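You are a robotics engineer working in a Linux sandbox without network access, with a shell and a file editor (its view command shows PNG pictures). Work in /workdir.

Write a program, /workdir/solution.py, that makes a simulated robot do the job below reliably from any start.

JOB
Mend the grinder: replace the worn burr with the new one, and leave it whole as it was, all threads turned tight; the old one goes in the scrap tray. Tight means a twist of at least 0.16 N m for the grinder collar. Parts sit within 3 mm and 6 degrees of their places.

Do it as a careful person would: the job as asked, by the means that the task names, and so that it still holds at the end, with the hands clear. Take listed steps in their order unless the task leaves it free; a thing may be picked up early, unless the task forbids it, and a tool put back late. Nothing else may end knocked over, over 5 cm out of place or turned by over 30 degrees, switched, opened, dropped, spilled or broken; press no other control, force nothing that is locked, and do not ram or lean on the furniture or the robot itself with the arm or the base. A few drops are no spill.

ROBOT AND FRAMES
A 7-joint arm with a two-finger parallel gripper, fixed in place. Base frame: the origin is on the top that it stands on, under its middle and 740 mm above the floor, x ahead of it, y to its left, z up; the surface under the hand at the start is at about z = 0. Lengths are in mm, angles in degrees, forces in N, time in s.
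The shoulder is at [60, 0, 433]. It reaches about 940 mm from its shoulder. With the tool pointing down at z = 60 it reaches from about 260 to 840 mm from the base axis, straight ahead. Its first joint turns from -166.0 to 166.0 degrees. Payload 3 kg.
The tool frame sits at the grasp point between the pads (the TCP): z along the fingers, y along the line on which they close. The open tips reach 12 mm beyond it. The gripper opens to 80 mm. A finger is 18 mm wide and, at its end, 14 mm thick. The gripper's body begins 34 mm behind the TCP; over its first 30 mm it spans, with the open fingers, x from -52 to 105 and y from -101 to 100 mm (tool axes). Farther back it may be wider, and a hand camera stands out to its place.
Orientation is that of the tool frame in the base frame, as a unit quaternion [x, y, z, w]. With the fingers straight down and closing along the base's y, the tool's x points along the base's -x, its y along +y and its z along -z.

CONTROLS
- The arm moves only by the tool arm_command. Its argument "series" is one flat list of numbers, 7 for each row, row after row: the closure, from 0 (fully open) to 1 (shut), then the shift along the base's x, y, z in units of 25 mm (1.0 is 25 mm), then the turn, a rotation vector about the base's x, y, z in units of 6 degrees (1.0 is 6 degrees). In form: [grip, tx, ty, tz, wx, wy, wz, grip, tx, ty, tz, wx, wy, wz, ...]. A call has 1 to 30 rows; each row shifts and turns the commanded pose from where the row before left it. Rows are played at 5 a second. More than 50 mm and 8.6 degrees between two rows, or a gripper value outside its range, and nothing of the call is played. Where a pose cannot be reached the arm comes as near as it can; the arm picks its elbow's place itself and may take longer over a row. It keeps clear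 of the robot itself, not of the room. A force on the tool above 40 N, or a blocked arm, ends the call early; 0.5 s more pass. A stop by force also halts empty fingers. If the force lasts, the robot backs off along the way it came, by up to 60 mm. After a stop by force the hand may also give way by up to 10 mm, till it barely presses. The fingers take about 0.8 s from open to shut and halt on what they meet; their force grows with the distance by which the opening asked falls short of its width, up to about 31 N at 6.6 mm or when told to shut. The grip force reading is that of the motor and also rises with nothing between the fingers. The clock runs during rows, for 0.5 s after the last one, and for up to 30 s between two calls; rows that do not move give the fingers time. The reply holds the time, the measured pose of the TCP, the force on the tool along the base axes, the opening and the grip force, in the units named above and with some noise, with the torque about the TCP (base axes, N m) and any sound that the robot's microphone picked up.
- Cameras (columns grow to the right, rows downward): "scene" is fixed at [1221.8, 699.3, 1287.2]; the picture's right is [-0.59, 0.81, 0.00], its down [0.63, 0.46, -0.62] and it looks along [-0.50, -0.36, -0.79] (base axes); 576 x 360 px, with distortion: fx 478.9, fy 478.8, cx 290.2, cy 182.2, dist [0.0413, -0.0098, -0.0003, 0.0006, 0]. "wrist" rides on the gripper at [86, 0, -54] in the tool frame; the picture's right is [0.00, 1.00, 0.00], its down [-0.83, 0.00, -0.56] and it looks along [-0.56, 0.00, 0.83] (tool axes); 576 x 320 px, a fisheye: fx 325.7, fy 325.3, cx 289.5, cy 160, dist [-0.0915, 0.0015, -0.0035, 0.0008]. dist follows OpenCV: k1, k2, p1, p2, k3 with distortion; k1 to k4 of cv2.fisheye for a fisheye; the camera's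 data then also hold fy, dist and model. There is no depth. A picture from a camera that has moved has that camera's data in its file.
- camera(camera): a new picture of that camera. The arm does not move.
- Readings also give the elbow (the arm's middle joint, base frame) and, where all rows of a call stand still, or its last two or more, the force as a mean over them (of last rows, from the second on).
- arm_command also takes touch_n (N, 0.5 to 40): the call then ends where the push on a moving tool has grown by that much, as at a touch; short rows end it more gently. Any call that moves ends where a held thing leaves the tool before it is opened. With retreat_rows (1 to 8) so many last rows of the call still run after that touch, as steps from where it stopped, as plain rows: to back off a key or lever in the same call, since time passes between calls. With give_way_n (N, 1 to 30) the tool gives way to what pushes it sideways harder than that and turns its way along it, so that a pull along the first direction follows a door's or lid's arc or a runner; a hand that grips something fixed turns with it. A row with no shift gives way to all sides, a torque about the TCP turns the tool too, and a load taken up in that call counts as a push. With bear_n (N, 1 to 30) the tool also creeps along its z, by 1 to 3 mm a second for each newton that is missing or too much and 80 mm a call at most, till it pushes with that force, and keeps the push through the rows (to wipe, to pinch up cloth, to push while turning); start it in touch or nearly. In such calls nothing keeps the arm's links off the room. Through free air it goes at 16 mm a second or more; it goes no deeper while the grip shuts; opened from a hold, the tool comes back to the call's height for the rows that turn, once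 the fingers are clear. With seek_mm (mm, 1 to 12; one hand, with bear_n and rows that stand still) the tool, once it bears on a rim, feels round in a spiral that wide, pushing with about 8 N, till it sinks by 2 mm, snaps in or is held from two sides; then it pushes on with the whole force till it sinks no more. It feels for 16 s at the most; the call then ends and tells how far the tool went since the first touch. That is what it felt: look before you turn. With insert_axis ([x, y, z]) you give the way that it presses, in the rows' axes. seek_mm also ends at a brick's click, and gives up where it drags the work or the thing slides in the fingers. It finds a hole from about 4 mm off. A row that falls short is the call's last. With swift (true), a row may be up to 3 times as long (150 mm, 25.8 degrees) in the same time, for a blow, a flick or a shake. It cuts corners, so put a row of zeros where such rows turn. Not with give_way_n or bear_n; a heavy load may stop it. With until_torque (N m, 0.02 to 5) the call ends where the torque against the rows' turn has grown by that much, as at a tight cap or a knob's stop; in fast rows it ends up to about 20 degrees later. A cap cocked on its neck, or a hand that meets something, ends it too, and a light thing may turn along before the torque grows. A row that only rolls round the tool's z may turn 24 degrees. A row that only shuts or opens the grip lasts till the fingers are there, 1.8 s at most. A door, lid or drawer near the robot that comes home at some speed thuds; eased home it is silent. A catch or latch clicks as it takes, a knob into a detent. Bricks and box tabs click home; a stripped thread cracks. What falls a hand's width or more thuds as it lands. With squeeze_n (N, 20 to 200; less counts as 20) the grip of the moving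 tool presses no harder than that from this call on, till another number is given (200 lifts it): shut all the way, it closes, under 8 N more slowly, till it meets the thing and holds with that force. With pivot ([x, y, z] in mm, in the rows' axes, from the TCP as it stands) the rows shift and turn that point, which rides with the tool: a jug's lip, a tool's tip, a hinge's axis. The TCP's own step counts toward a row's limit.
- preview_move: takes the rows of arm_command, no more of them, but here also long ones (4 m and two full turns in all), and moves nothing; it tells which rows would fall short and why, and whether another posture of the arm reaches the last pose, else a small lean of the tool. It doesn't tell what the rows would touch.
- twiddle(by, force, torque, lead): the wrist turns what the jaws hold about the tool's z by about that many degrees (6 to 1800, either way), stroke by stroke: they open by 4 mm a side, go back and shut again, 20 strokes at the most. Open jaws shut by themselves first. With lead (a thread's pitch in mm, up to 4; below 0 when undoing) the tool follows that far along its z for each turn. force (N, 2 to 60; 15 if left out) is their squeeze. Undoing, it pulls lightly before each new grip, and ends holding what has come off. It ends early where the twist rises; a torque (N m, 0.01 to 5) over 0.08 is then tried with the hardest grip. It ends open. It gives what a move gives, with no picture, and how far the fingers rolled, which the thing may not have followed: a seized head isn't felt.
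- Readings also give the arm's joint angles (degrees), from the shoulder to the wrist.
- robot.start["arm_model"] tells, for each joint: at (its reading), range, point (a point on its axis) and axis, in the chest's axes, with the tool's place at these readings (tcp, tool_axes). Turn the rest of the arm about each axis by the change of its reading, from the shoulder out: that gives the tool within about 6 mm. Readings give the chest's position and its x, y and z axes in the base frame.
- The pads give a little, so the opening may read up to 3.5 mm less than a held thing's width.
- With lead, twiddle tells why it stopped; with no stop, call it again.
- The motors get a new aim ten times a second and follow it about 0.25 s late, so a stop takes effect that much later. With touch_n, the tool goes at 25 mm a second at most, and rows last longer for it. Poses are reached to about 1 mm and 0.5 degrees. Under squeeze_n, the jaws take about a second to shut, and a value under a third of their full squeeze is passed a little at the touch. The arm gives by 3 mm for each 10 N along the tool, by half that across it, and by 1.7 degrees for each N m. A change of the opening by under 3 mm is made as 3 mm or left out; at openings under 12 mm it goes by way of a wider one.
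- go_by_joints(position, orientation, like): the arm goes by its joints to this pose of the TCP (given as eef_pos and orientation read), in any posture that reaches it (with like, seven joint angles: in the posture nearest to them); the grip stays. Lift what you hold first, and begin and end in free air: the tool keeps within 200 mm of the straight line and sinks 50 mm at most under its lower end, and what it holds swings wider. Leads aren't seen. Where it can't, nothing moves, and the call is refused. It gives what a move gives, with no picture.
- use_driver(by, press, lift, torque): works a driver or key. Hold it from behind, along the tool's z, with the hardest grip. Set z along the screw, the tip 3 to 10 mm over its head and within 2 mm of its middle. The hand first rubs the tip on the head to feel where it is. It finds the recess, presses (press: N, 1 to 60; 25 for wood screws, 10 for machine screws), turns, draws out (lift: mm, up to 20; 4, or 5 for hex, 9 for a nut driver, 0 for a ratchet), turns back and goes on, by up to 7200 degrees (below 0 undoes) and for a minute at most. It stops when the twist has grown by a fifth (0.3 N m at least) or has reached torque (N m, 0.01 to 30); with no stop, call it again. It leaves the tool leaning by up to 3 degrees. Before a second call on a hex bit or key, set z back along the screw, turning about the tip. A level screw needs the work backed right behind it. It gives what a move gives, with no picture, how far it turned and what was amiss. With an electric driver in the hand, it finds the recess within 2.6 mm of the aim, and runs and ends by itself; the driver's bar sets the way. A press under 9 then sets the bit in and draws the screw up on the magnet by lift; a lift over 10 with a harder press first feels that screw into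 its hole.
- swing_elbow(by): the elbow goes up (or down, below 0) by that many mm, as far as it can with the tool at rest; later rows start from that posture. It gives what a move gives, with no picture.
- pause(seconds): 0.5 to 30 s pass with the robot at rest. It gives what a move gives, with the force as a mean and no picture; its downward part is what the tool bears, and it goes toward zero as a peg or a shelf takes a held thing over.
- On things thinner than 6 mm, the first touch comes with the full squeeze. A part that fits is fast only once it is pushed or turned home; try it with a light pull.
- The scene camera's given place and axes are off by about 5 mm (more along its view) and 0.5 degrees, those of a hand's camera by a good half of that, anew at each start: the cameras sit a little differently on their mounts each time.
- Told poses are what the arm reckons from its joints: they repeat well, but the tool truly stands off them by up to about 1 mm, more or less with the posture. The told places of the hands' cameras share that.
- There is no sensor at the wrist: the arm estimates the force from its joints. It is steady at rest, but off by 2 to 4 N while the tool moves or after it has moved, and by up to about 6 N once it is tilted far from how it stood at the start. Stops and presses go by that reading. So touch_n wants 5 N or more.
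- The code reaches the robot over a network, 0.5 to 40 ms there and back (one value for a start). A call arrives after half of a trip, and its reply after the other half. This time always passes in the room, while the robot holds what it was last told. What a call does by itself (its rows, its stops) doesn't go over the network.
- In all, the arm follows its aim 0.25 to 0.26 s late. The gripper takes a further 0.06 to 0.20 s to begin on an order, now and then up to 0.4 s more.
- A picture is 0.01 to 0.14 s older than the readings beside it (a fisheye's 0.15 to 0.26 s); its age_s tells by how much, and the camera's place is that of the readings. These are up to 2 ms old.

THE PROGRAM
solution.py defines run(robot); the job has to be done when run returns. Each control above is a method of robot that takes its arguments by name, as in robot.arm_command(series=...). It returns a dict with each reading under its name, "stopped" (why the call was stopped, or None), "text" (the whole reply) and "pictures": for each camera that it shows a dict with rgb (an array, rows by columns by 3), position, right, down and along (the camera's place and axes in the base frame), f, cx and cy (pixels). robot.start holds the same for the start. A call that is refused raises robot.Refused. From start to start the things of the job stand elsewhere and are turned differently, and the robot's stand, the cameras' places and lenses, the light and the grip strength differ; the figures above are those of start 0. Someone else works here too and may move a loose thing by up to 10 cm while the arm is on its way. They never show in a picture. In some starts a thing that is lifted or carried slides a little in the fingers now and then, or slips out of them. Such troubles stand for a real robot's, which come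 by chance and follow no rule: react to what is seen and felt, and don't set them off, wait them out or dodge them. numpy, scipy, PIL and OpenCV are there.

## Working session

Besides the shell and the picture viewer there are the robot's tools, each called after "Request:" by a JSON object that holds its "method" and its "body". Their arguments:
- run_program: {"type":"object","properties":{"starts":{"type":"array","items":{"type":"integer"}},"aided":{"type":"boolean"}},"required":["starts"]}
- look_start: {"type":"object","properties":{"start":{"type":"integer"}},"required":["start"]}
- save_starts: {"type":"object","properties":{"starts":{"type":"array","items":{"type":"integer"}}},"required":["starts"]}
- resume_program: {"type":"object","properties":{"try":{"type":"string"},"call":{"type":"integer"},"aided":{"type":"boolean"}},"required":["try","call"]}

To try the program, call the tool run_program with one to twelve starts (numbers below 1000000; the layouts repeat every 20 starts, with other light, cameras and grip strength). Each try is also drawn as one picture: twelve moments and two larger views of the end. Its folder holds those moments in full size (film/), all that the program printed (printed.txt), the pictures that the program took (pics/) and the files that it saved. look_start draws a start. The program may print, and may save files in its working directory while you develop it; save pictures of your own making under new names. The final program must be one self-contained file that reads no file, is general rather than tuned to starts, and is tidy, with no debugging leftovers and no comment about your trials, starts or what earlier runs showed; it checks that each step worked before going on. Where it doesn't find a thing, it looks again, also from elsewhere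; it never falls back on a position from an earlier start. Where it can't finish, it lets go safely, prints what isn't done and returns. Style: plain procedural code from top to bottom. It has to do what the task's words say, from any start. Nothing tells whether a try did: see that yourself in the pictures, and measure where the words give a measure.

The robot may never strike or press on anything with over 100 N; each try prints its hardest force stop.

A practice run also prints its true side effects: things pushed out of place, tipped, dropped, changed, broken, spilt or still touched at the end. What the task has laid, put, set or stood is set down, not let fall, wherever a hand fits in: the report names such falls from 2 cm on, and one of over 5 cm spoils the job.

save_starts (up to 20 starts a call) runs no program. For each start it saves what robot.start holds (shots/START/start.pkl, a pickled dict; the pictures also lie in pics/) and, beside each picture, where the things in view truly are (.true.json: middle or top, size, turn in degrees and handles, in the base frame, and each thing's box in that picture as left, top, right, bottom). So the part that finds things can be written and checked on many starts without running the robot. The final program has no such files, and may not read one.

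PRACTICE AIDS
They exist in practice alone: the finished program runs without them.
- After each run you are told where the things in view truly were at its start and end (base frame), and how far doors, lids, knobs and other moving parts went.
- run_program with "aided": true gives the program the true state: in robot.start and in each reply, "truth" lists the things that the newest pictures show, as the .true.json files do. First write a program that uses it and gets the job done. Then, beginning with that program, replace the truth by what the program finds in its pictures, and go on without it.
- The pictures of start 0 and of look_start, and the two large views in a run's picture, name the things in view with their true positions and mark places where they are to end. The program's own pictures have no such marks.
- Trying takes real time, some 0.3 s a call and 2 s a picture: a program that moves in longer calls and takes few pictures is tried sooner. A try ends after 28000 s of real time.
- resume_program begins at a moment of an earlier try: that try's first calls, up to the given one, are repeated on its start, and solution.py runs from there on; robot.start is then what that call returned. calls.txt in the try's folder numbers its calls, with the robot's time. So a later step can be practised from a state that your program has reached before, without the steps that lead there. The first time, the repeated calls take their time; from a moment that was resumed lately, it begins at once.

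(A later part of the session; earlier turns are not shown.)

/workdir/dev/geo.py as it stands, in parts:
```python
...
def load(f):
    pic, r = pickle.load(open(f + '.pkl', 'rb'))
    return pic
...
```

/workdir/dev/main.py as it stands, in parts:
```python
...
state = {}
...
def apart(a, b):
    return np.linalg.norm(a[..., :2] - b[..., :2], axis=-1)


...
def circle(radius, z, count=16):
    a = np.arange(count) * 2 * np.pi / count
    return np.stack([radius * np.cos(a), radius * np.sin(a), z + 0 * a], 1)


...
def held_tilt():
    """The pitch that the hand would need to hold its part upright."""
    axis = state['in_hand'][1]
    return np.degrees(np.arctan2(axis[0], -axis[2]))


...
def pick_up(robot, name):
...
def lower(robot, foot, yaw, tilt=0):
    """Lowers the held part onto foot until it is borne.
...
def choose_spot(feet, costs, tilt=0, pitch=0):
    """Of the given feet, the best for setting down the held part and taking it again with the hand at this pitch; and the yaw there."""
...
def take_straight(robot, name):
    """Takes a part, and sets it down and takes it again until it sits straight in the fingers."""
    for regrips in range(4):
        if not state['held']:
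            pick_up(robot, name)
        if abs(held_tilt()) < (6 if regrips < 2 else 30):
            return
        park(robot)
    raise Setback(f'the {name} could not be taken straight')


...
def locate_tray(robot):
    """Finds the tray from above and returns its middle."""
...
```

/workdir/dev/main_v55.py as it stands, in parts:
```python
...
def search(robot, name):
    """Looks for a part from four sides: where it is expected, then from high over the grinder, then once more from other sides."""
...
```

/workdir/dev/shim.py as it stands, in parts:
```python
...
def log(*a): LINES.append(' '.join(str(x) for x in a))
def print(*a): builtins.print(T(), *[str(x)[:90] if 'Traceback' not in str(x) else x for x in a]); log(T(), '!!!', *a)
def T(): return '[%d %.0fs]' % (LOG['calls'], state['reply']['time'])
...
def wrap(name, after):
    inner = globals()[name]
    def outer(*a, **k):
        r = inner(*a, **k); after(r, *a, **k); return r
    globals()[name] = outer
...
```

```bash
cd /workdir/runs/078_start211 && ls && cat printed.txt && wc -l calls.txt && sed -n 150,290p calls.txt | cut -c1-220; ls pics | wc -l
```

```text
calls.txt
film
film.png
pics
printed.txt
solution.py
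the ring slipped out of the fingers; trying again
the worn burr slipped out of the fingers; trying again
The grinder is mended.
407 calls.txt
150 265.8 s arm_command
151 267.1 s arm_command
152 270.2 s arm_command
153 271.1 s go_by_joints
154 272.1 s arm_command
155 272.1 s camera
156 275.0 s arm_command
157 275.9 s arm_command
158 275.9 s camera
159 278.9 s arm_command
160 279.9 s go_by_joints
161 280.8 s arm_command
162 280.8 s camera
163 287.4 s arm_command
164 288.3 s arm_command
165 289.4 s go_by_joints
166 290.6 s go_by_joints
167 291.5 s arm_command
168 291.5 s camera
169 316.1 s arm_command
170 317.1 s go_by_joints
171 318.0 s arm_command
172 318.0 s camera
173 319.9 s arm_command
174 320.9 s arm_command
175 323.4 s arm_command
176 325.0 s arm_command
177 326.7 s arm_command
178 327.6 s arm_command
179 331.3 s arm_command
180 332.4 s go_by_joints
181 333.4 s go_by_joints
182 334.3 s arm_command
183 334.3 s camera
184 336.4 s arm_command
185 340.6 s arm_command
186 341.5 s arm_command
187 342.9 s arm_command
188 344.8 s arm_command
189 345.7 s arm_command
190 345.7 s camera
191 349.6 s arm_command
192 350.7 s go_by_joints
193 351.6 s arm_command
194 351.6 s camera
195 353.6 s arm_command
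196 354.5 s arm_command
197 356.8 s arm_command
198 358.4 s arm_command
199 360.2 s arm_command
200 361.1 s arm_command
201 365.4 s arm_command
202 366.5 s go_by_joints
203 367.4 s arm_command
204 367.5 s camera
205 371.6 s arm_command
206 372.9 s arm_command
207 376.4 s arm_command
208 377.3 s arm_command
209 377.3 s camera
210 380.3 s arm_command
211 381.5 s go_by_joints
212 382.4 s arm_command
213 382.4 s camera
214 385.3 s arm_command
215 386.6 s go_by_joints
216 387.5 s arm_command
217 387.5 s camera
218 394.2 s arm_command
219 395.1 s arm_command
220 396.3 s go_by_joints
221 397.5 s go_by_joints
222 398.6 s go_by_joints
223 399.5 s arm_command
224 399.5 s camera
225 419.4 s arm_command
226 422.9 s arm_command
227 423.8 s go_by_joints
228 424.8 s arm_command
229 424.8 s camera
230 426.8 s arm_command
231 427.7 s arm_command
232 430.2 s arm_command
233 431.8 s arm_command
234 433.5 s arm_command
235 434.5 s arm_command
236 437.8 s arm_command
237 438.7 s arm_command
238 438.7 s camera
239 440.8 s arm_command
240 441.9 s go_by_joints
241 443.2 s arm_command
242 443.2 s camera
243 445.4 s arm_command
244 449.3 s arm_command
245 450.2 s arm_command
246 451.6 s arm_command
247 456.0 s arm_command
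248 457.3 s go_by_joints
249 458.2 s arm_command
250 458.2 s camera
251 461.1 s arm_command
252 462.4 s go_by_joints
253 463.3 s arm_command
254 463.3 s camera
255 466.1 s arm_command
256 467.3 s go_by_joints
257 468.2 s arm_command
258 468.2 s camera
259 474.8 s arm_command
260 475.7 s arm_command
261 476.9 s go_by_joints
262 478.0 s go_by_joints
263 479.2 s go_by_joints
264 480.1 s arm_command
265 480.1 s camera
266 499.1 s arm_command
267 503.4 s arm_command
268 504.9 s go_by_joints
269 505.8 s arm_command
270 505.8 s camera
271 506.0 s camera
272 510.4 s arm_command
273 511.3 s arm_command
274 511.3 s camera
275 515.9 s arm_command
276 516.8 s arm_command
277 516.8 s camera
278 519.2 s arm_command
279 520.1 s arm_command
280 522.5 s arm_command
281 524.1 s arm_command
282 525.8 s arm_command
283 526.7 s arm_command
284 530.7 s arm_command
285 531.6 s arm_command
286 531.6 s camera
287 534.2 s arm_command
288 537.4 s arm_command
289 538.3 s arm_command
290 539.6 s arm_command
134
```

View /workdir/runs/078_start211/film.png

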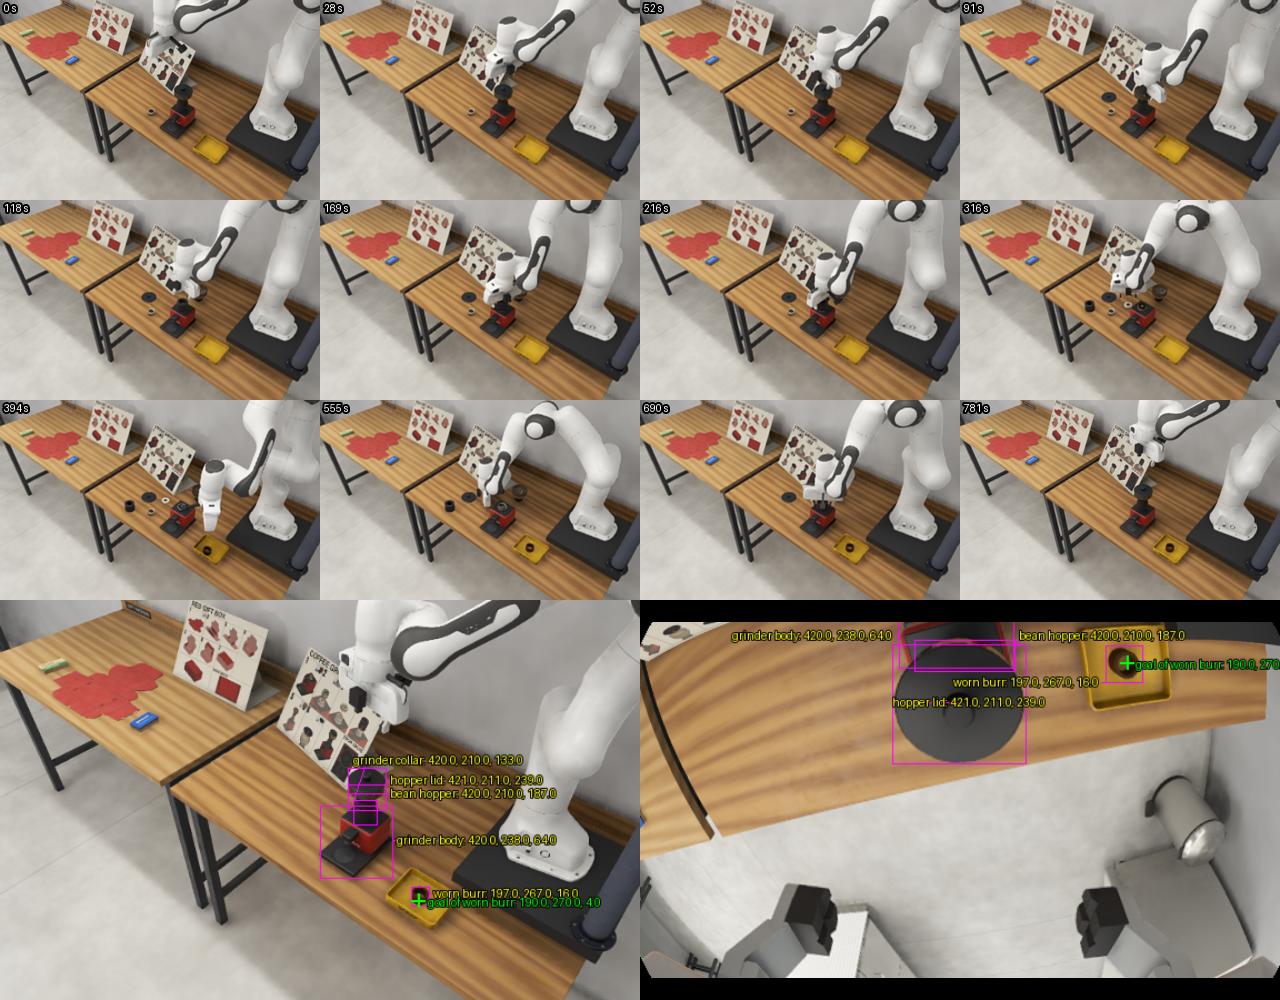

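```bash
cd /workdir/runs/078_start211 && ls pics | grep png | tr '\n' ' '; echo; grep camera calls.txt | awk '{print NR, $1, $2}' | tr '\n' ';'; cat /workdir/dev/shim.py
```

```text
000_scene.png 000_wrist.png 002_scene.png 006_wrist.png 010_wrist.png 015_wrist.png 020_wrist.png 025_wrist.png 029_wrist.png 034_wrist.png 039_wrist.png 042_wrist.png 043_scene.png 046_wrist.png 058_wrist.png 067_wrist.png 072_wrist.png 084_wrist.png 093_wrist.png 098_wrist.png 162_wrist.png 170_wrist.png 173_wrist.png 187_wrist.png 190_wrist.png 194_wrist.png 201_wrist.png 206_wrist.png 218_wrist.png 225_wrist.png 230_wrist.png 240_wrist.png 246_wrist.png 250_wrist.png 254_wrist.png 262_wrist.png 268_wrist.png 277_wrist.png 282_wrist.png 290_wrist.png 294_wrist.png 299_wrist.png 306_wrist.png 312_wrist.png 313_wrist.png 316_wrist.png 319_wrist.png 329_wrist.png 336_wrist.png 339_wrist.png 343_wrist.png 354_wrist.png 361_wrist.png 364_wrist.png 367_wrist.png 377_wrist.png 384_wrist.png 387_wrist.png 407_wrist.png 410_wrist.png 414_wrist.png 425_wrist.png 432_wrist.png 435_wrist.png 438_wrist.png 447_wrist.png 455_wrist.png 
1 2 0.7;2 6 4.9;3 9 7.3;4 13 12.3;5 17 17.5;6 21 24.1;7 24 28.9;8 28 36.6;9 32 41.7;10 35 43.8;11 36 45.8;12 39 49.8;13 48 66.3;14 55 78.2;15 59 85.3;16 69 102.5;17 76 114.0;18 80 119.6;19 133 236.0;20 140 246.7;21 143 252.7;22 155 272.1;23 158 275.9;24 162 280.8;25 168 291.5;26 172 318.0;27 183 334.3;28 190 345.7;29 194 351.6;30 204 367.5;31 209 377.3;32 213 382.4;33 217 387.5;34 224 399.5;35 229 424.8;36 238 438.7;37 242 443.2;38 250 458.2;39 254 463.3;40 258 468.2;41 265 480.1;42 270 505.8;43 271 506.0;44 274 511.3;45 277 516.8;46 286 531.6;47 293 541.9;48 296 543.9;49 300 549.9;50 310 565.3;51 317 575.3;52 320 577.4;53 323 583.8;54 332 600.1;55 339 610.4;56 342 612.5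;57 360 706.2;58 363 708.2;59 367 714.6;60 377 730.8;61 384 741.9;62 387 744.0;63 390 750.8;64 399 767.1;65 406 777.9;

# ======== development logging ========
import pickle, time, traceback, functools
np.set_printoptions(precision=1, suppress=True, linewidth=200)
LOG = dict(pics=[], truth={}, calls=0)
NAMES = {'lid': 'hopper lid', 'hopper': 'bean hopper', 'collar': 'grinder collar', 'ring': 'pressure ring', 'worn burr': 'worn burr', 'new burr': 'new burr'}
USUAL = ('time','eef_pos','orientation','contact_force','ft_torque','opening','finger_force','joint angles','elbow','chest position','chest axes',"joints allow a turn about the tool's z of",'mean force','hardest press of base, trunk or arm so far','stops so far')
import builtins
LINES = []
def log(*a): LINES.append(' '.join(str(x) for x in a))
def print(*a): builtins.print(T(), *[str(x)[:90] if 'Traceback' not in str(x) else x for x in a]); log(T(), '!!!', *a)
def T(): return '[%d %.0fs]' % (LOG['calls'], state['reply']['time'])
def true_of(name):
    t = LOG['truth'].get(NAMES.get(name))
    return '' if not t else 'TRUE %s z%s tilt %s' % (t['centre'][:2], t['foot_top_z'], t['tilt'])
class Spy:
    def __init__(self, robot): self.robot = robot; self.start = robot.start; self.Refused = robot.Refused
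    def __getattr__(self, key):
        def call(**kw):
            before = state['reply']['joint angles']
            try: r = getattr(self.robot, key)(**kw)
            except self.Refused as e:
                log('   ', T(), key, 'REFUSED', e); raise
            if key == 'go_by_joints' and max(abs(before[2]), abs(before[4]), abs(r['joint angles'][2])) > 22: log('   ', T(), 'straighten', np.round(before), np.round(r['joint angles']))
            LOG['calls'] += 1
            if key == 'camera': LOG['truth'] = {t['name']: t for t in r.get('truth', []) if 'centre' in t}
            elif key != 'preview_move':
                extra = [l[:150] for l in r['text'].split('\n') if l.split(':')[0] not in USUAL and l.strip()]
                extra = [l for l in extra if 'changed by as much as was asked' not in l]
                if extra: log('   ', T(), key, r['eef_pos'], 'op', r['opening'], 'F', r['contact_force'], extra)
            return r
        return call
def wrap(name, after):
    inner = globals()[name]
    def outer(*a, **k):
        r = inner(*a, **k); after(r, *a, **k); return r
    globals()[name] = outer
def fmt(f): return 'None' if not f else '%s lean %s m %.2f' % (f['foot'], np.degrees(f['axis'][:2]), f.get('match', -1))
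def _pic(pic, robot, camera='wrist'):
    LOG['pics'].append(({k: v for k, v in pic.items() if k not in ('light', 'tint')}, {k: v for k, v in state['reply'].items() if k not in ('pictures', 'truth', 'text')},
                        dict(call=LOG['calls'], truth=LOG['truth'], held=state['held'], in_hand=state.get('in_hand'), where={k: dict(v) for k, v in state.get('where', {}).items()})))
wrap('take_picture', _pic)
wrap('recognise', lambda r, pic, name, half: log(T(), 'pic', len(LOG['pics']) - 1, 'see', name, fmt(r), true_of(name)))
wrap('survey', lambda r, robot: log(T(), 'survey mount', state['mount'], 'G', grinder_centre(), 'tray', state['tray']['middle'], 'burr', fmt(state['where']['new burr']), state['reply']['joint angles']))
wrap('close_on', lambda r, robot, name: log(T(), 'grip', name, measured_pose(), 'err', 'op', state['reply']['opening'], 'j', np.round(state['reply']['joint angles'])))
_check = check_grip
def check_grip(robot):
    before = state['in_hand'].copy(); _check(robot)
    log(T(), 'pic', len(LOG['pics']) - 1, 'held', state['held'], state['in_hand'][0], np.degrees(state['in_hand'][1][:2]), 'change', state['in_hand'][0] - before[0], 'at', held_place()[0], true_of(state['held']))
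_move = move
def move(robot, *w, **k):
    r = _move(robot, *w, **k)
    if k.get('touch_n') == 6: log(T(), '   down', r, measured_pose()[:3] - w[-1][:3] - ((w[0][2] - w[-1][2]) / 2 - 5) * UP, 'F', state['reply']['contact_force'], w[-1], np.round(state['reply']['joint angles']))
    elif not r: log(T(), '   stop', k, measured_pose() - w[-1])
    return r
wrap('feels_tight', lambda r, robot: log(T(), 'tight', r, state['reply']['ft_torque'], measured_pose()[3] - state['yaw']))
wrap('stand_up', lambda r, robot: log(T(), 'stood up', state['chosen'], np.round(state['reply']['joint angles'])))
wrap('find_tray', lambda r, pic, near, half: half == 300 and log(T(), 'tray', r and (r['middle'], r['shown'])))
_run = run
def run(robot):
    t = time.time()
    try:
        _run(Spy(robot))
    except Exception:
        print(traceback.format_exc())
    print('real %.0f s, cpu %.0f' % (time.time() - t, time.process_time()))
    open('log.txt', 'w').write('\n'.join(LINES) + '\n')
    pickle.dump((LOG['pics'], {k: v for k, v in state.items() if k != 'reply'}), open('log.pkl', 'wb'))
wrap('search', lambda r, robot, name: log(T(), 'pic', len(LOG['pics']) - 1, 'search', name, fmt(r), 'tilt %.0f' % lean(r['axis']), true_of(name)))
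```

```bash
cd /workdir/runs/078_start211 && python3 - <<'EOF'
import cv2, numpy as np, json
names = ['240','246','250','254','262','268','277','282','290','294','299','312']
ims=[]
for n in names:
    im=cv2.imread(f'pics/{n}_wrist.png')
    cv2.putText(im,n,(5,20),0,0.7,(0,255,0),2)
    j=json.load(open(f'pics/{n}_wrist.json'))
    print(n, j.get('position'), j.get('along'))
    ims.append(im)
cv2.imwrite('/tmp/m211.png', np.vstack([np.hstack(ims[i:i+3]) for i in range(0,12,3)]))
EOF
```

```text
240 [259.5, 199.8, 243.6] [-0.1847, 0.5308, -0.8272]
246 [314.5, 242.0, 305.9] [-0.5066, 0.244, -0.8269]
250 [174.5, 215.3, 306.1] [0.19, 0.5266, -0.8286]
254 [75.9, 329.6, 305.6] [0.554, -0.0972, -0.8268]
262 [268.5, 393.5, 305.7] [-0.3246, -0.456, -0.8287]
268 [173.6, 239.9, 175.7] [0.1561, 0.3344, -0.9294]
277 [259.5, 202.1, 242.9] [-0.1959, 0.5308, -0.8246]
282 [201.1, 194.1, 142.6] [-0.0212, 0.378, -0.9256]
290 [324.8, 231.5, 310.1] [-0.4966, 0.2592, -0.8284]
294 [180.9, 211.2, 310.7] [0.2136, 0.5174, -0.8286]
299 [85.2, 329.8, 309.7] [0.549, -0.1224, -0.8268]
312 [199.8, 271.3, 189.1] [-0.0209, -0.0236, -0.9996]
```

View /tmp/m211.png

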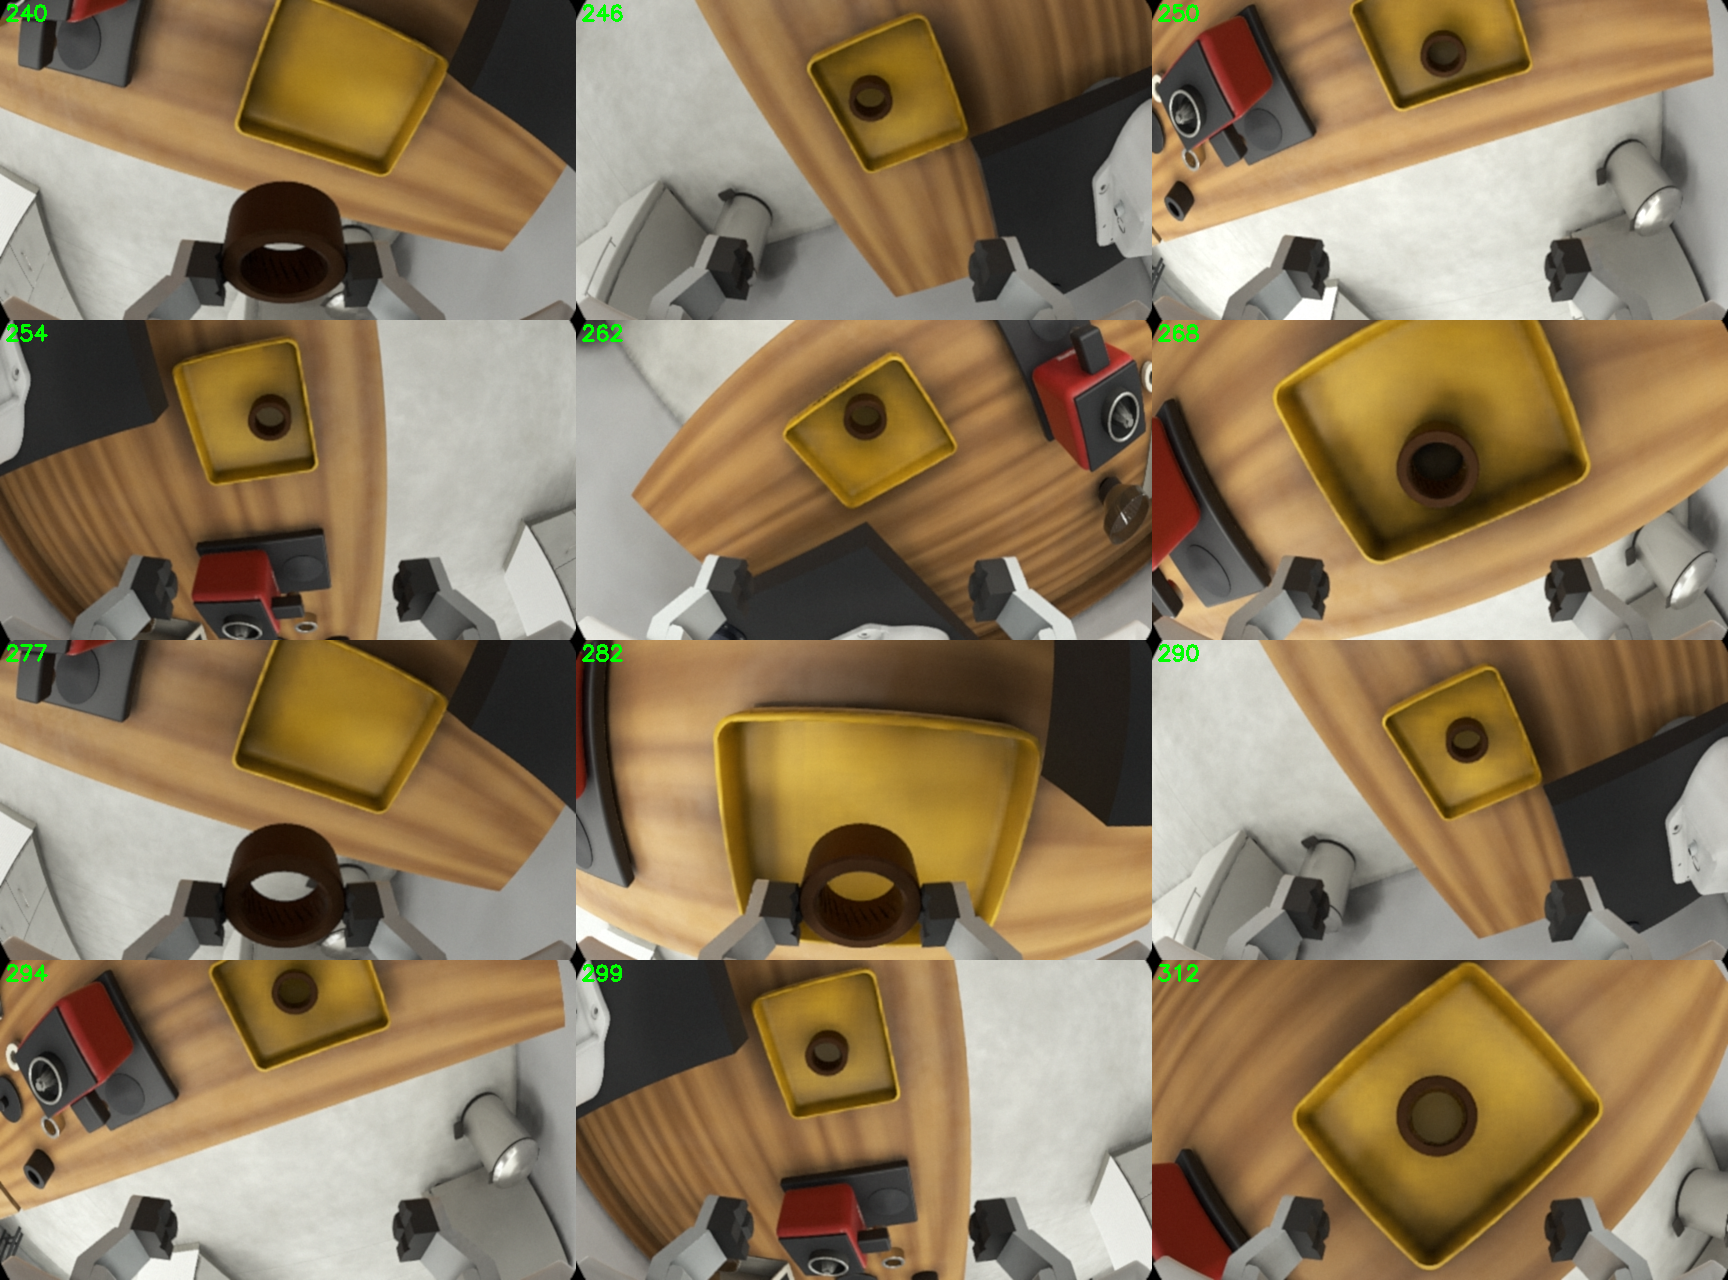

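```bash
cd /workdir && cat > solution.py <<'EOF'
def run(robot):
    print(robot.start['text'])
    r = robot.camera(camera='wrist')
    for t in r.get('truth', []):
        if 'burr' in t['name']:
            print(t)
EOF
grep -l "worn burr slipped" runs/*/printed.txt | tr '\n' ' '; echo; grep -il "dropped" runs/*/printed.txt | head
```

```text
runs/025_start30/printed.txt runs/032_start97/printed.txt runs/060_start2002/printed.txt runs/078_start211/printed.txt 
runs/034_start1/printed.txt
runs/034_start11/printed.txt
runs/034_start12/printed.txt
runs/034_start4/printed.txt
runs/034_start5/printed.txt
runs/034_start6/printed.txt
runs/034_start7/printed.txt
runs/034_start8/printed.txt
runs/036_start1/printed.txt
runs/036_start10/printed.txt
```

Request:
{"method": "resume_program", "body": {"try": "078_start211", "call": 205, "aided": true}}

```text
start 211: the program ran to its end; ended at 372 s after 1 calls; force stops 0; side effects: mill worn was dropped, not set down; picture: runs/079_start211/film.png
truly, at the start (base frame, mm): new burr middle [589.0, 270.0, 12.0], turned 38.0 degrees; bean hopper middle [420.0, 210.0, 187.0], turned -180.0 degrees; hopper lid middle [420.0, 210.0, 239.0], turned -180.0 degrees; grinder collar middle [420.0, 210.0, 133.0], turned -180.0 degrees; scrap tray top [190.0, 270.0, 4.0], turned -180.0 degrees; grinder body middle [420.0, 238.0, 64.0], turned -180.0 degrees
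truly, at the end (base frame, mm): new burr middle [589.0, 270.0, 12.0], turned 38.0 degrees; pressure ring middle [590.0, 140.0, 8.0], turned -173.0 degrees; bean hopper middle [450.0, -1.0, 44.0], turned -164.0 degrees; hopper lid middle [690.0, 180.0, 15.0], turned -149.0 degrees; grinder collar middle [711.0, 321.0, 24.0], turned 152.0 degrees; worn burr middle [197.0, 290.0, 16.0], turned -19.0 degrees; scrap tray top [190.0, 270.0, 4.0], turned -180.0 degrees; scrap tray middle [190.0, 270.0, 14.0], turned -180.0 degrees; grinder body middle [420.0, 238.0, 64.0], turned -180.0 degrees
time: 371.6
eef_pos: [195.9, 290.0, 205.1]
orientation: [0.861, 0.509, 0.002, 0.001]
contact_force: [1.8, -1.4, -0.5]
ft_torque: [0.19, 0.03, 0.23]
opening: 30.4
finger_force: 0.0
joint angles: [76.4, -7.1, -13.3, 170.4, -6.6, 16.5, -171.6]
elbow: [88.2, 34.9, 756.9]
joints allow a turn about the tool's z of: [330.0, -40.0]
chest position: [0.0, 0.1, 433.0]
chest axes: [[1.0, 0.0, 0.0], [0.0, 1.0, 0.0], [0.0, 0.0, 1.0]]
heard: thud
stopped in row 18: the held thing left the tool; the commanded pose is now the measured one
{'name': 'new burr', 'centre': [589.0, 270.0, 12.0], 'size': [42.0, 42.0, 24.0], 'yaw': 38.0, 'tilt': 0, 'foot_top_z': [0.0, 24.0]}
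{'name': 'worn burr', 'centre': [197.0, 290.0, 16.0], 'size': [42.0, 42.0, 24.0], 'yaw': -19.0, 'tilt': 0, 'foot_top_z': [4.0, 28.0]}
```

Request:
{"method": "resume_program", "body": {"try": "078_start211", "call": 203, "aided": true}}

```text
start 211: the program ran to its end; ended at 367 s after 1 calls; force stops 0; side effects: mill worn is still touched; picture: runs/080_start211/film.png
truly, at the start (base frame, mm): new burr middle [589.0, 270.0, 12.0], turned 38.0 degrees; bean hopper middle [420.0, 210.0, 187.0], turned -180.0 degrees; hopper lid middle [420.0, 210.0, 239.0], turned -180.0 degrees; grinder collar middle [420.0, 210.0, 133.0], turned -180.0 degrees; scrap tray top [190.0, 270.0, 4.0], turned -180.0 degrees; grinder body middle [420.0, 238.0, 64.0], turned -180.0 degrees
truly, at the end (base frame, mm): new burr middle [589.0, 270.0, 12.0], turned 38.0 degrees; pressure ring middle [590.0, 140.0, 8.0], turned -173.0 degrees; bean hopper middle [450.0, -1.0, 44.0], turned -164.0 degrees; hopper lid middle [690.0, 180.0, 15.0], turned -149.0 degrees; grinder collar middle [711.0, 321.0, 24.0], turned 152.0 degrees; worn burr middle [231.0, 281.0, 174.0], turned -145.0 degrees; scrap tray top [190.0, 270.0, 4.0], turned -180.0 degrees; scrap tray middle [190.0, 270.0, 14.0], turned -180.0 degrees; grinder body middle [420.0, 238.0, 64.0], turned -180.0 degrees
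time: 367.4
eef_pos: [230.9, 281.5, 189.8]
orientation: [0.817, -0.577, 0.002, -0.001]
contact_force: [1.8, -0.8, -0.2]
ft_torque: [0.09, 0.19, 0.39]
opening: 40.3
finger_force: 22.0
joint angles: [52.3, -1.8, 6.6, 168.5, 0.0, 13.2, -50.7]
elbow: [96.2, 62.9, 750.9]
joints allow a turn about the tool's z of: [170.0, -160.0]
chest position: [0.0, 0.1, 433.0]
chest axes: [[1.0, 0.0, 0.0], [0.0, 1.0, 0.0], [0.0, 0.0, 1.0]]
{'name': 'new burr', 'centre': [589.0, 270.0, 12.0], 'size': [42.0, 42.0, 24.0], 'yaw': 38.0, 'tilt': 0, 'foot_top_z': [0.0, 24.0]}
{'name': 'worn burr', 'centre': [231.0, 281.0, 174.0], 'size': [42.0, 42.0, 24.0], 'yaw': -145.0, 'tilt': 0, 'foot_top_z': [162.0, 186.0]}
```

```bash
cd /workdir && cp dev/main_v55.py solution.py && sed -n 498,534p solution.py && python3 - <<'EOF'
import glob,re,numpy as np
rows=[]
for f in sorted(glob.glob('/workdir/runs/*/log.txt')):
    s=open(f).read()
    m=re.search(r'survey mount.* tray \[([^\]]*)\]',s)
    t=re.findall(r'\] tray \(array\(\[([^\]]*)\]\), (?:np.float\d+\()?([\d.]+)',s)
    if m and t:
        a=np.array(m.group(1).split(),float); b=np.array(t[-1][0].replace(',',' ').split(),float)
        rows.append((np.linalg.norm(a-b),f.split('/')[3],len(t),t[0][1][:4]))
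print(len(rows))
for r in sorted(rows)[-12:]: print(r)
print([r for r in rows if r[2]>1][:20])
EOF
ls runs/*/log.pkl | wc -l; df -h /workdir | tail -1
```

```text
def guess_grinder(pic):
    """Places where a red box shows under a dark neck and a round dark lid, the likeliest first."""
    grid = plane_grid(SHOULDER, 800, 0, 10)
    red = share(pic, is_red(pic), grid[..., None, :] + np.vstack([circle(45, z, 12) for z in (40, 65, 90)]))
    lid = share(pic, is_dark(pic), grid[..., None, :] + np.vstack([circle(36, 235), circle(15, 235, 6), circle(15, 140, 6)]))
    beside = share(pic, is_dark(pic), grid[..., None, :] + circle(64, 235))
    score = np.minimum(red / 0.3, 1) * lid ** 2 * (1 - 0.7 * beside)
    peaks = (score == ndimage.maximum_filter(score, 15)) & (score > 0.05)
    return list(grid[peaks][np.argsort(-score[peaks])][:3])


def find_heading(pics, centre):
    """The heading at which the grinder's base covers the least wood and has the most of it close round."""
    def wood_along(margin, z):
        offset, length, width, _ = GRINDER_BLOCKS[0]
        corners = np.array([(1, 1, 0), (-1, 1, 0), (-1, -1, 0), (1, -1, 0)]) * [length + margin, width + margin, 0] + [offset, 0, z]
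        points = centre + np.linspace(corners, np.roll(corners, 1, 0), 20).reshape(-1, 3) @ turns
        return sum(share(pic, is_wood(pic), points) for pic in pics)

    turns = Rotation.from_rotvec(np.outer(np.arange(360), -UP), degrees=True).as_matrix()
    return np.argmax(sum(wood_along(margin, 12) - wood_along(-margin, 12) for margin in (2, 6)))


def find_tray(pic, near, half):
    """The yellow tray's middle, size and heading and the share of it that shows, or None."""
    grid = plane_grid(near, half, 20, 2)
    yellow = np.uint8(sample(np.float32(is_yellow(pic)), project(pic, grid), 0) > 0.5)
    labels, count = ndimage.label(ndimage.binary_opening(yellow, iterations=2))
    if not count:
        return None
    points = grid[labels == 1 + np.argmax(np.bincount(labels.ravel())[1:])]
    middle, (length, width), yaw = cv2.minAreaRect(np.float32(points[:, :2]))
    tray = dict(middle=np.array([*middle, TRAY_FLOOR]), length=length, width=width, yaw=yaw, shown=length * width / (140 * 120))
    return tray if 0.15 < tray['shown'] < 1.8 else None

143
(np.float64(5.385164807134504), '051_start154', 1, '1.01')
(np.float64(5.445181356024797), '031_start74', 1, '1.05')
(np.float64(6.0), '049_start9', 1, '0.93')
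(np.float64(6.082762530298219), '055_start178', 1, '1.11')
(np.float64(6.324555320336759), '025_start29', 1, '0.97')
(np.float64(6.503076195155643), '051_start151', 1, '0.99')
(np.float64(6.519202405202649), '038_start126', 1, '1.12')
(np.float64(6.806614430096641), '055_start171', 1, '0.96')
(np.float64(6.860029154456995), '025_start0', 1, '0.95')
(np.float64(7.1021123618258875), '052_start160', 1, '1.08')
(np.float64(7.211102550927978), '021_start14', 1, '0.93')
(np.float64(10.542295765154769), '034_start7', 1, '1.14')
[(np.float64(2.0808652046684717), '021_start3', 4, '0.98'), (np.float64(3.1622776601683795), '022_start4', 2, '1.12'), (np.float64(4.71699056602828), '022_start9', 3, '1.00')]
187
/dev/vda        252G  9.1G   73G  12% /
```

```bash
cd /workdir/dev && cat off.py | head -60; cat stats.sh; cat unused.py; nproc
```

```text
import pickle,sys,glob,time
from main import *
import main
np.set_printoptions(precision=1, suppress=True, linewidth=200)
def load(run):
    P,S=pickle.load(open(glob.glob(f'../runs/{run}/log.pkl')[0],'rb')); state.update(S); state['wood']={}; state['arm']=pickle.load(open('../shots/0/start.pkl','rb'))['arm_model']; prepare(*P[0][:2]); prepare(*P[1][:2]); return P
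def at(P,i):
    p,r,x=P[i]; state.update(reply=r,held=x['held'],in_hand=x['in_hand'],where={k:dict(v) for k,v in x['where'].items()}); return prepare(p,r),x
def draw(pic,name,foot,axis=UP,px=400,pad=15):
    axes,eye=part_frame(pic,foot,axis); P,T,tag=outline(name,eye); W=P@axes+foot; uv=project(pic,W); hid=behind_fingers(pic,W)
    c=(uv.min(0)+uv.max(0))/2; h=(uv.max(0)-uv.min(0)).max()/2+pad; scale=px/2/h
    M=np.array([[-scale,0,px/2+c[0]*scale],[0,-scale,px/2+c[1]*scale]])
    im=cv2.warpAffine((255*(pic['rgb'][:,:,::-1]/255.)**0.7).astype(np.uint8),M,(px,px),flags=cv2.INTER_CUBIC)
    for p,hh in zip(uv@M[:,:2].T+M[:,2],hid): cv2.circle(im,(int(p[0]*8),int(p[1]*8)),8,(0,0,255) if hh else (0,255,0),-1,cv2.LINE_AA,3)
    return im
def sheet(ims,cols,f='/workdir/pics/m1.png'):
    ims=list(ims)
    while len(ims)%cols: ims.append(ims[0]*0)
    cv2.imwrite(f,np.vstack([np.hstack(ims[i:i+cols]) for i in range(0,len(ims),cols)]))
def mapimg(h=None,marks=()):
    h=state['heights'] if h is None else h
    im=cv2.applyColorMap(np.uint8(np.clip(h/300*255,0,255)),cv2.COLORMAP_JET); im[(h==0)]=(200,200,200); im[(state['inland']==0)&(h==0)]=(90,90,90)
    im=cv2.resize(im,None,fx=3,fy=3,interpolation=cv2.INTER_NEAREST); o=state['grid'][0,0]
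    px=lambda p:(int((p[0]-o[0])*.3+1),int((p[1]-o[1])*.3+1))
    for r in (300,720): cv2.circle(im,px(SHOULDER),int(r*.3),(0,0,0),1)
    for p,r,c in marks: cv2.circle(im,px(p),int(r*.3),c,1)
    return im[::-1].copy()
#!/bin/bash
# per try: leaning grips, failed set-downs, unseen parts, stops
for d in /workdir/runs/$1_start*; do python3 - $d <<'PY'
import sys,re
L=open(sys.argv[1]+'/log.txt').read().split('\n')
num=lambda s:[float(x) for x in s.split()]
lean=[];down=[]
for l in L:
    m=re.search(r'grip (.*?) \[(.*?)\] err',l)
    if m and abs(num(m[2])[4])+abs(num(m[2])[5])>5: lean.append('%s%d'%(m[1][:3],num(m[2])[4]))
    m=re.search(r'down (\w+) \[(.*?)\] F',l)
    if m and (num(m[2])[2]>2.2 or m[1]=='True'): down.append(num(m[2])[2])
none=[re.search(r'see (.*) None',l)[1] for l in L if re.search(r'see .* None',l)]
stops=[l for l in L if ' stop ' in l and "'step': 1.5" not in l]
odd=[l for l in L if 'REFUSED' in l or 'thud' in l or 'crack' in l or 'out of reach' in l]
low=[float(m[1]) for l in L for m in [re.search(r'see .* m (\S+)',l)] if m]
if lean or down or none or stops or odd or min(low)<0.66: print(sys.argv[1].split('start')[1],'lean',lean,'down',down,'none',none,'stops',len(stops),'odd',len(odd),'low',min(low))
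PY
done
import ast,sys,collections
src=open('main.py').read(); tree=ast.parse(src)
loads=collections.Counter(n.id for n in ast.walk(tree) if isinstance(n,ast.Name) and isinstance(n.ctx,ast.Load))
for n in tree.body:
    names=[n.name] if isinstance(n,(ast.FunctionDef,ast.ClassDef)) else [x.id for t in getattr(n,'targets',[]) for x in ast.walk(t) if isinstance(x,ast.Name)]
    for k in names:
        if not loads[k]: print('unused global',k)
    if isinstance(n,ast.FunctionDef):
        st={x.id for x in ast.walk(n) if isinstance(x,ast.Name) and isinstance(x.ctx,ast.Store)}|{a.arg for a in n.args.args+n.args.kwonlyargs}
        ld={x.id for x in ast.walk(n) if isinstance(x,ast.Name) and isinstance(x.ctx,ast.Load)}
        if st-ld-{'_'}: print('unused local',n.name,st-ld-{'_'})
import builtins
top={k for n in tree.body for k in ([n.name] if isinstance(n,(ast.FunctionDef,ast.ClassDef)) else [x.id for t in getattr(n,'targets',[]) for x in ast.walk(t) if isinstance(x,ast.Name)] + [a.asname or a.name for a in getattr(n,'names',[])])}
for n in tree.body:
    if isinstance(n,ast.FunctionDef):
        st={x.id for x in ast.walk(n) if isinstance(x,ast.Name) and isinstance(x.ctx,ast.Store)}|{x.arg for x in ast.walk(n) if isinstance(x,ast.arg)}|{x.name for x in ast.walk(n) if isinstance(x,(ast.FunctionDef,ast.ExceptHandler))}
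        ld={x.id for x in ast.walk(n) if isinstance(x,ast.Name) and isinstance(x.ctx,ast.Load)}
        if ld-st-top-set(dir(builtins)): print('undefined',n.name,ld-st-top-set(dir(builtins)))
        sh=(st-{n.name})&top
        if sh: print('shadows',n.name,sh)
print('longest line',max(map(len,src.split('\n'))), 'over 130:',sum(len(l)>130 for l in src.split('\n')),'lines',src.count('\n'))
2
```

```bash
cd /workdir/dev && python3 - <<'EOF'
s = open('main.py').read()
old = """        return
    if not state['held']:
        pick_up(robot, name)
    shifts, tilt = np.vstack([np.zeros(3), circle(12, 0, 6)]), held_tilt() - np.clip(held_tilt(), -12, 12)
    lower(robot, *choose_spot(locate_tray(robot) + shifts, apart(shifts, shifts[0]), tilt), tilt)
"""
new = """        return
    middle = locate_tray(robot)
    if not state['held']:
        pick_up(robot, name)
    shifts, tilt = np.vstack([np.zeros(3), circle(12, 0, 6)]), held_tilt() - np.clip(held_tilt(), -12, 12)
    lower(robot, *choose_spot(middle + shifts, apart(shifts, shifts[0]), tilt), tilt)
"""
assert s.count(old) == 1
open('main.py', 'w').write(s.replace(old, new))
EOF
cp main.py main_v56.py
cat >> shim.py <<'EOF'
wrap('route', lambda r, goal, room: state['held'] and log(T(), 'carry', state['held'], 'above goal', np.round(r[0][:, 2] - goal[2]).astype(int).tolist(), 'dist', np.round(apart(r[0], goal)).astype(int).tolist(), 'goal', goal))
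EOF
cat main.py shim.py > ../solution.py && python3 -m py_compile ../solution.py && python3 unused.py
```

```text
unused global run
longest line 143 over 130: 18 lines 1442
```

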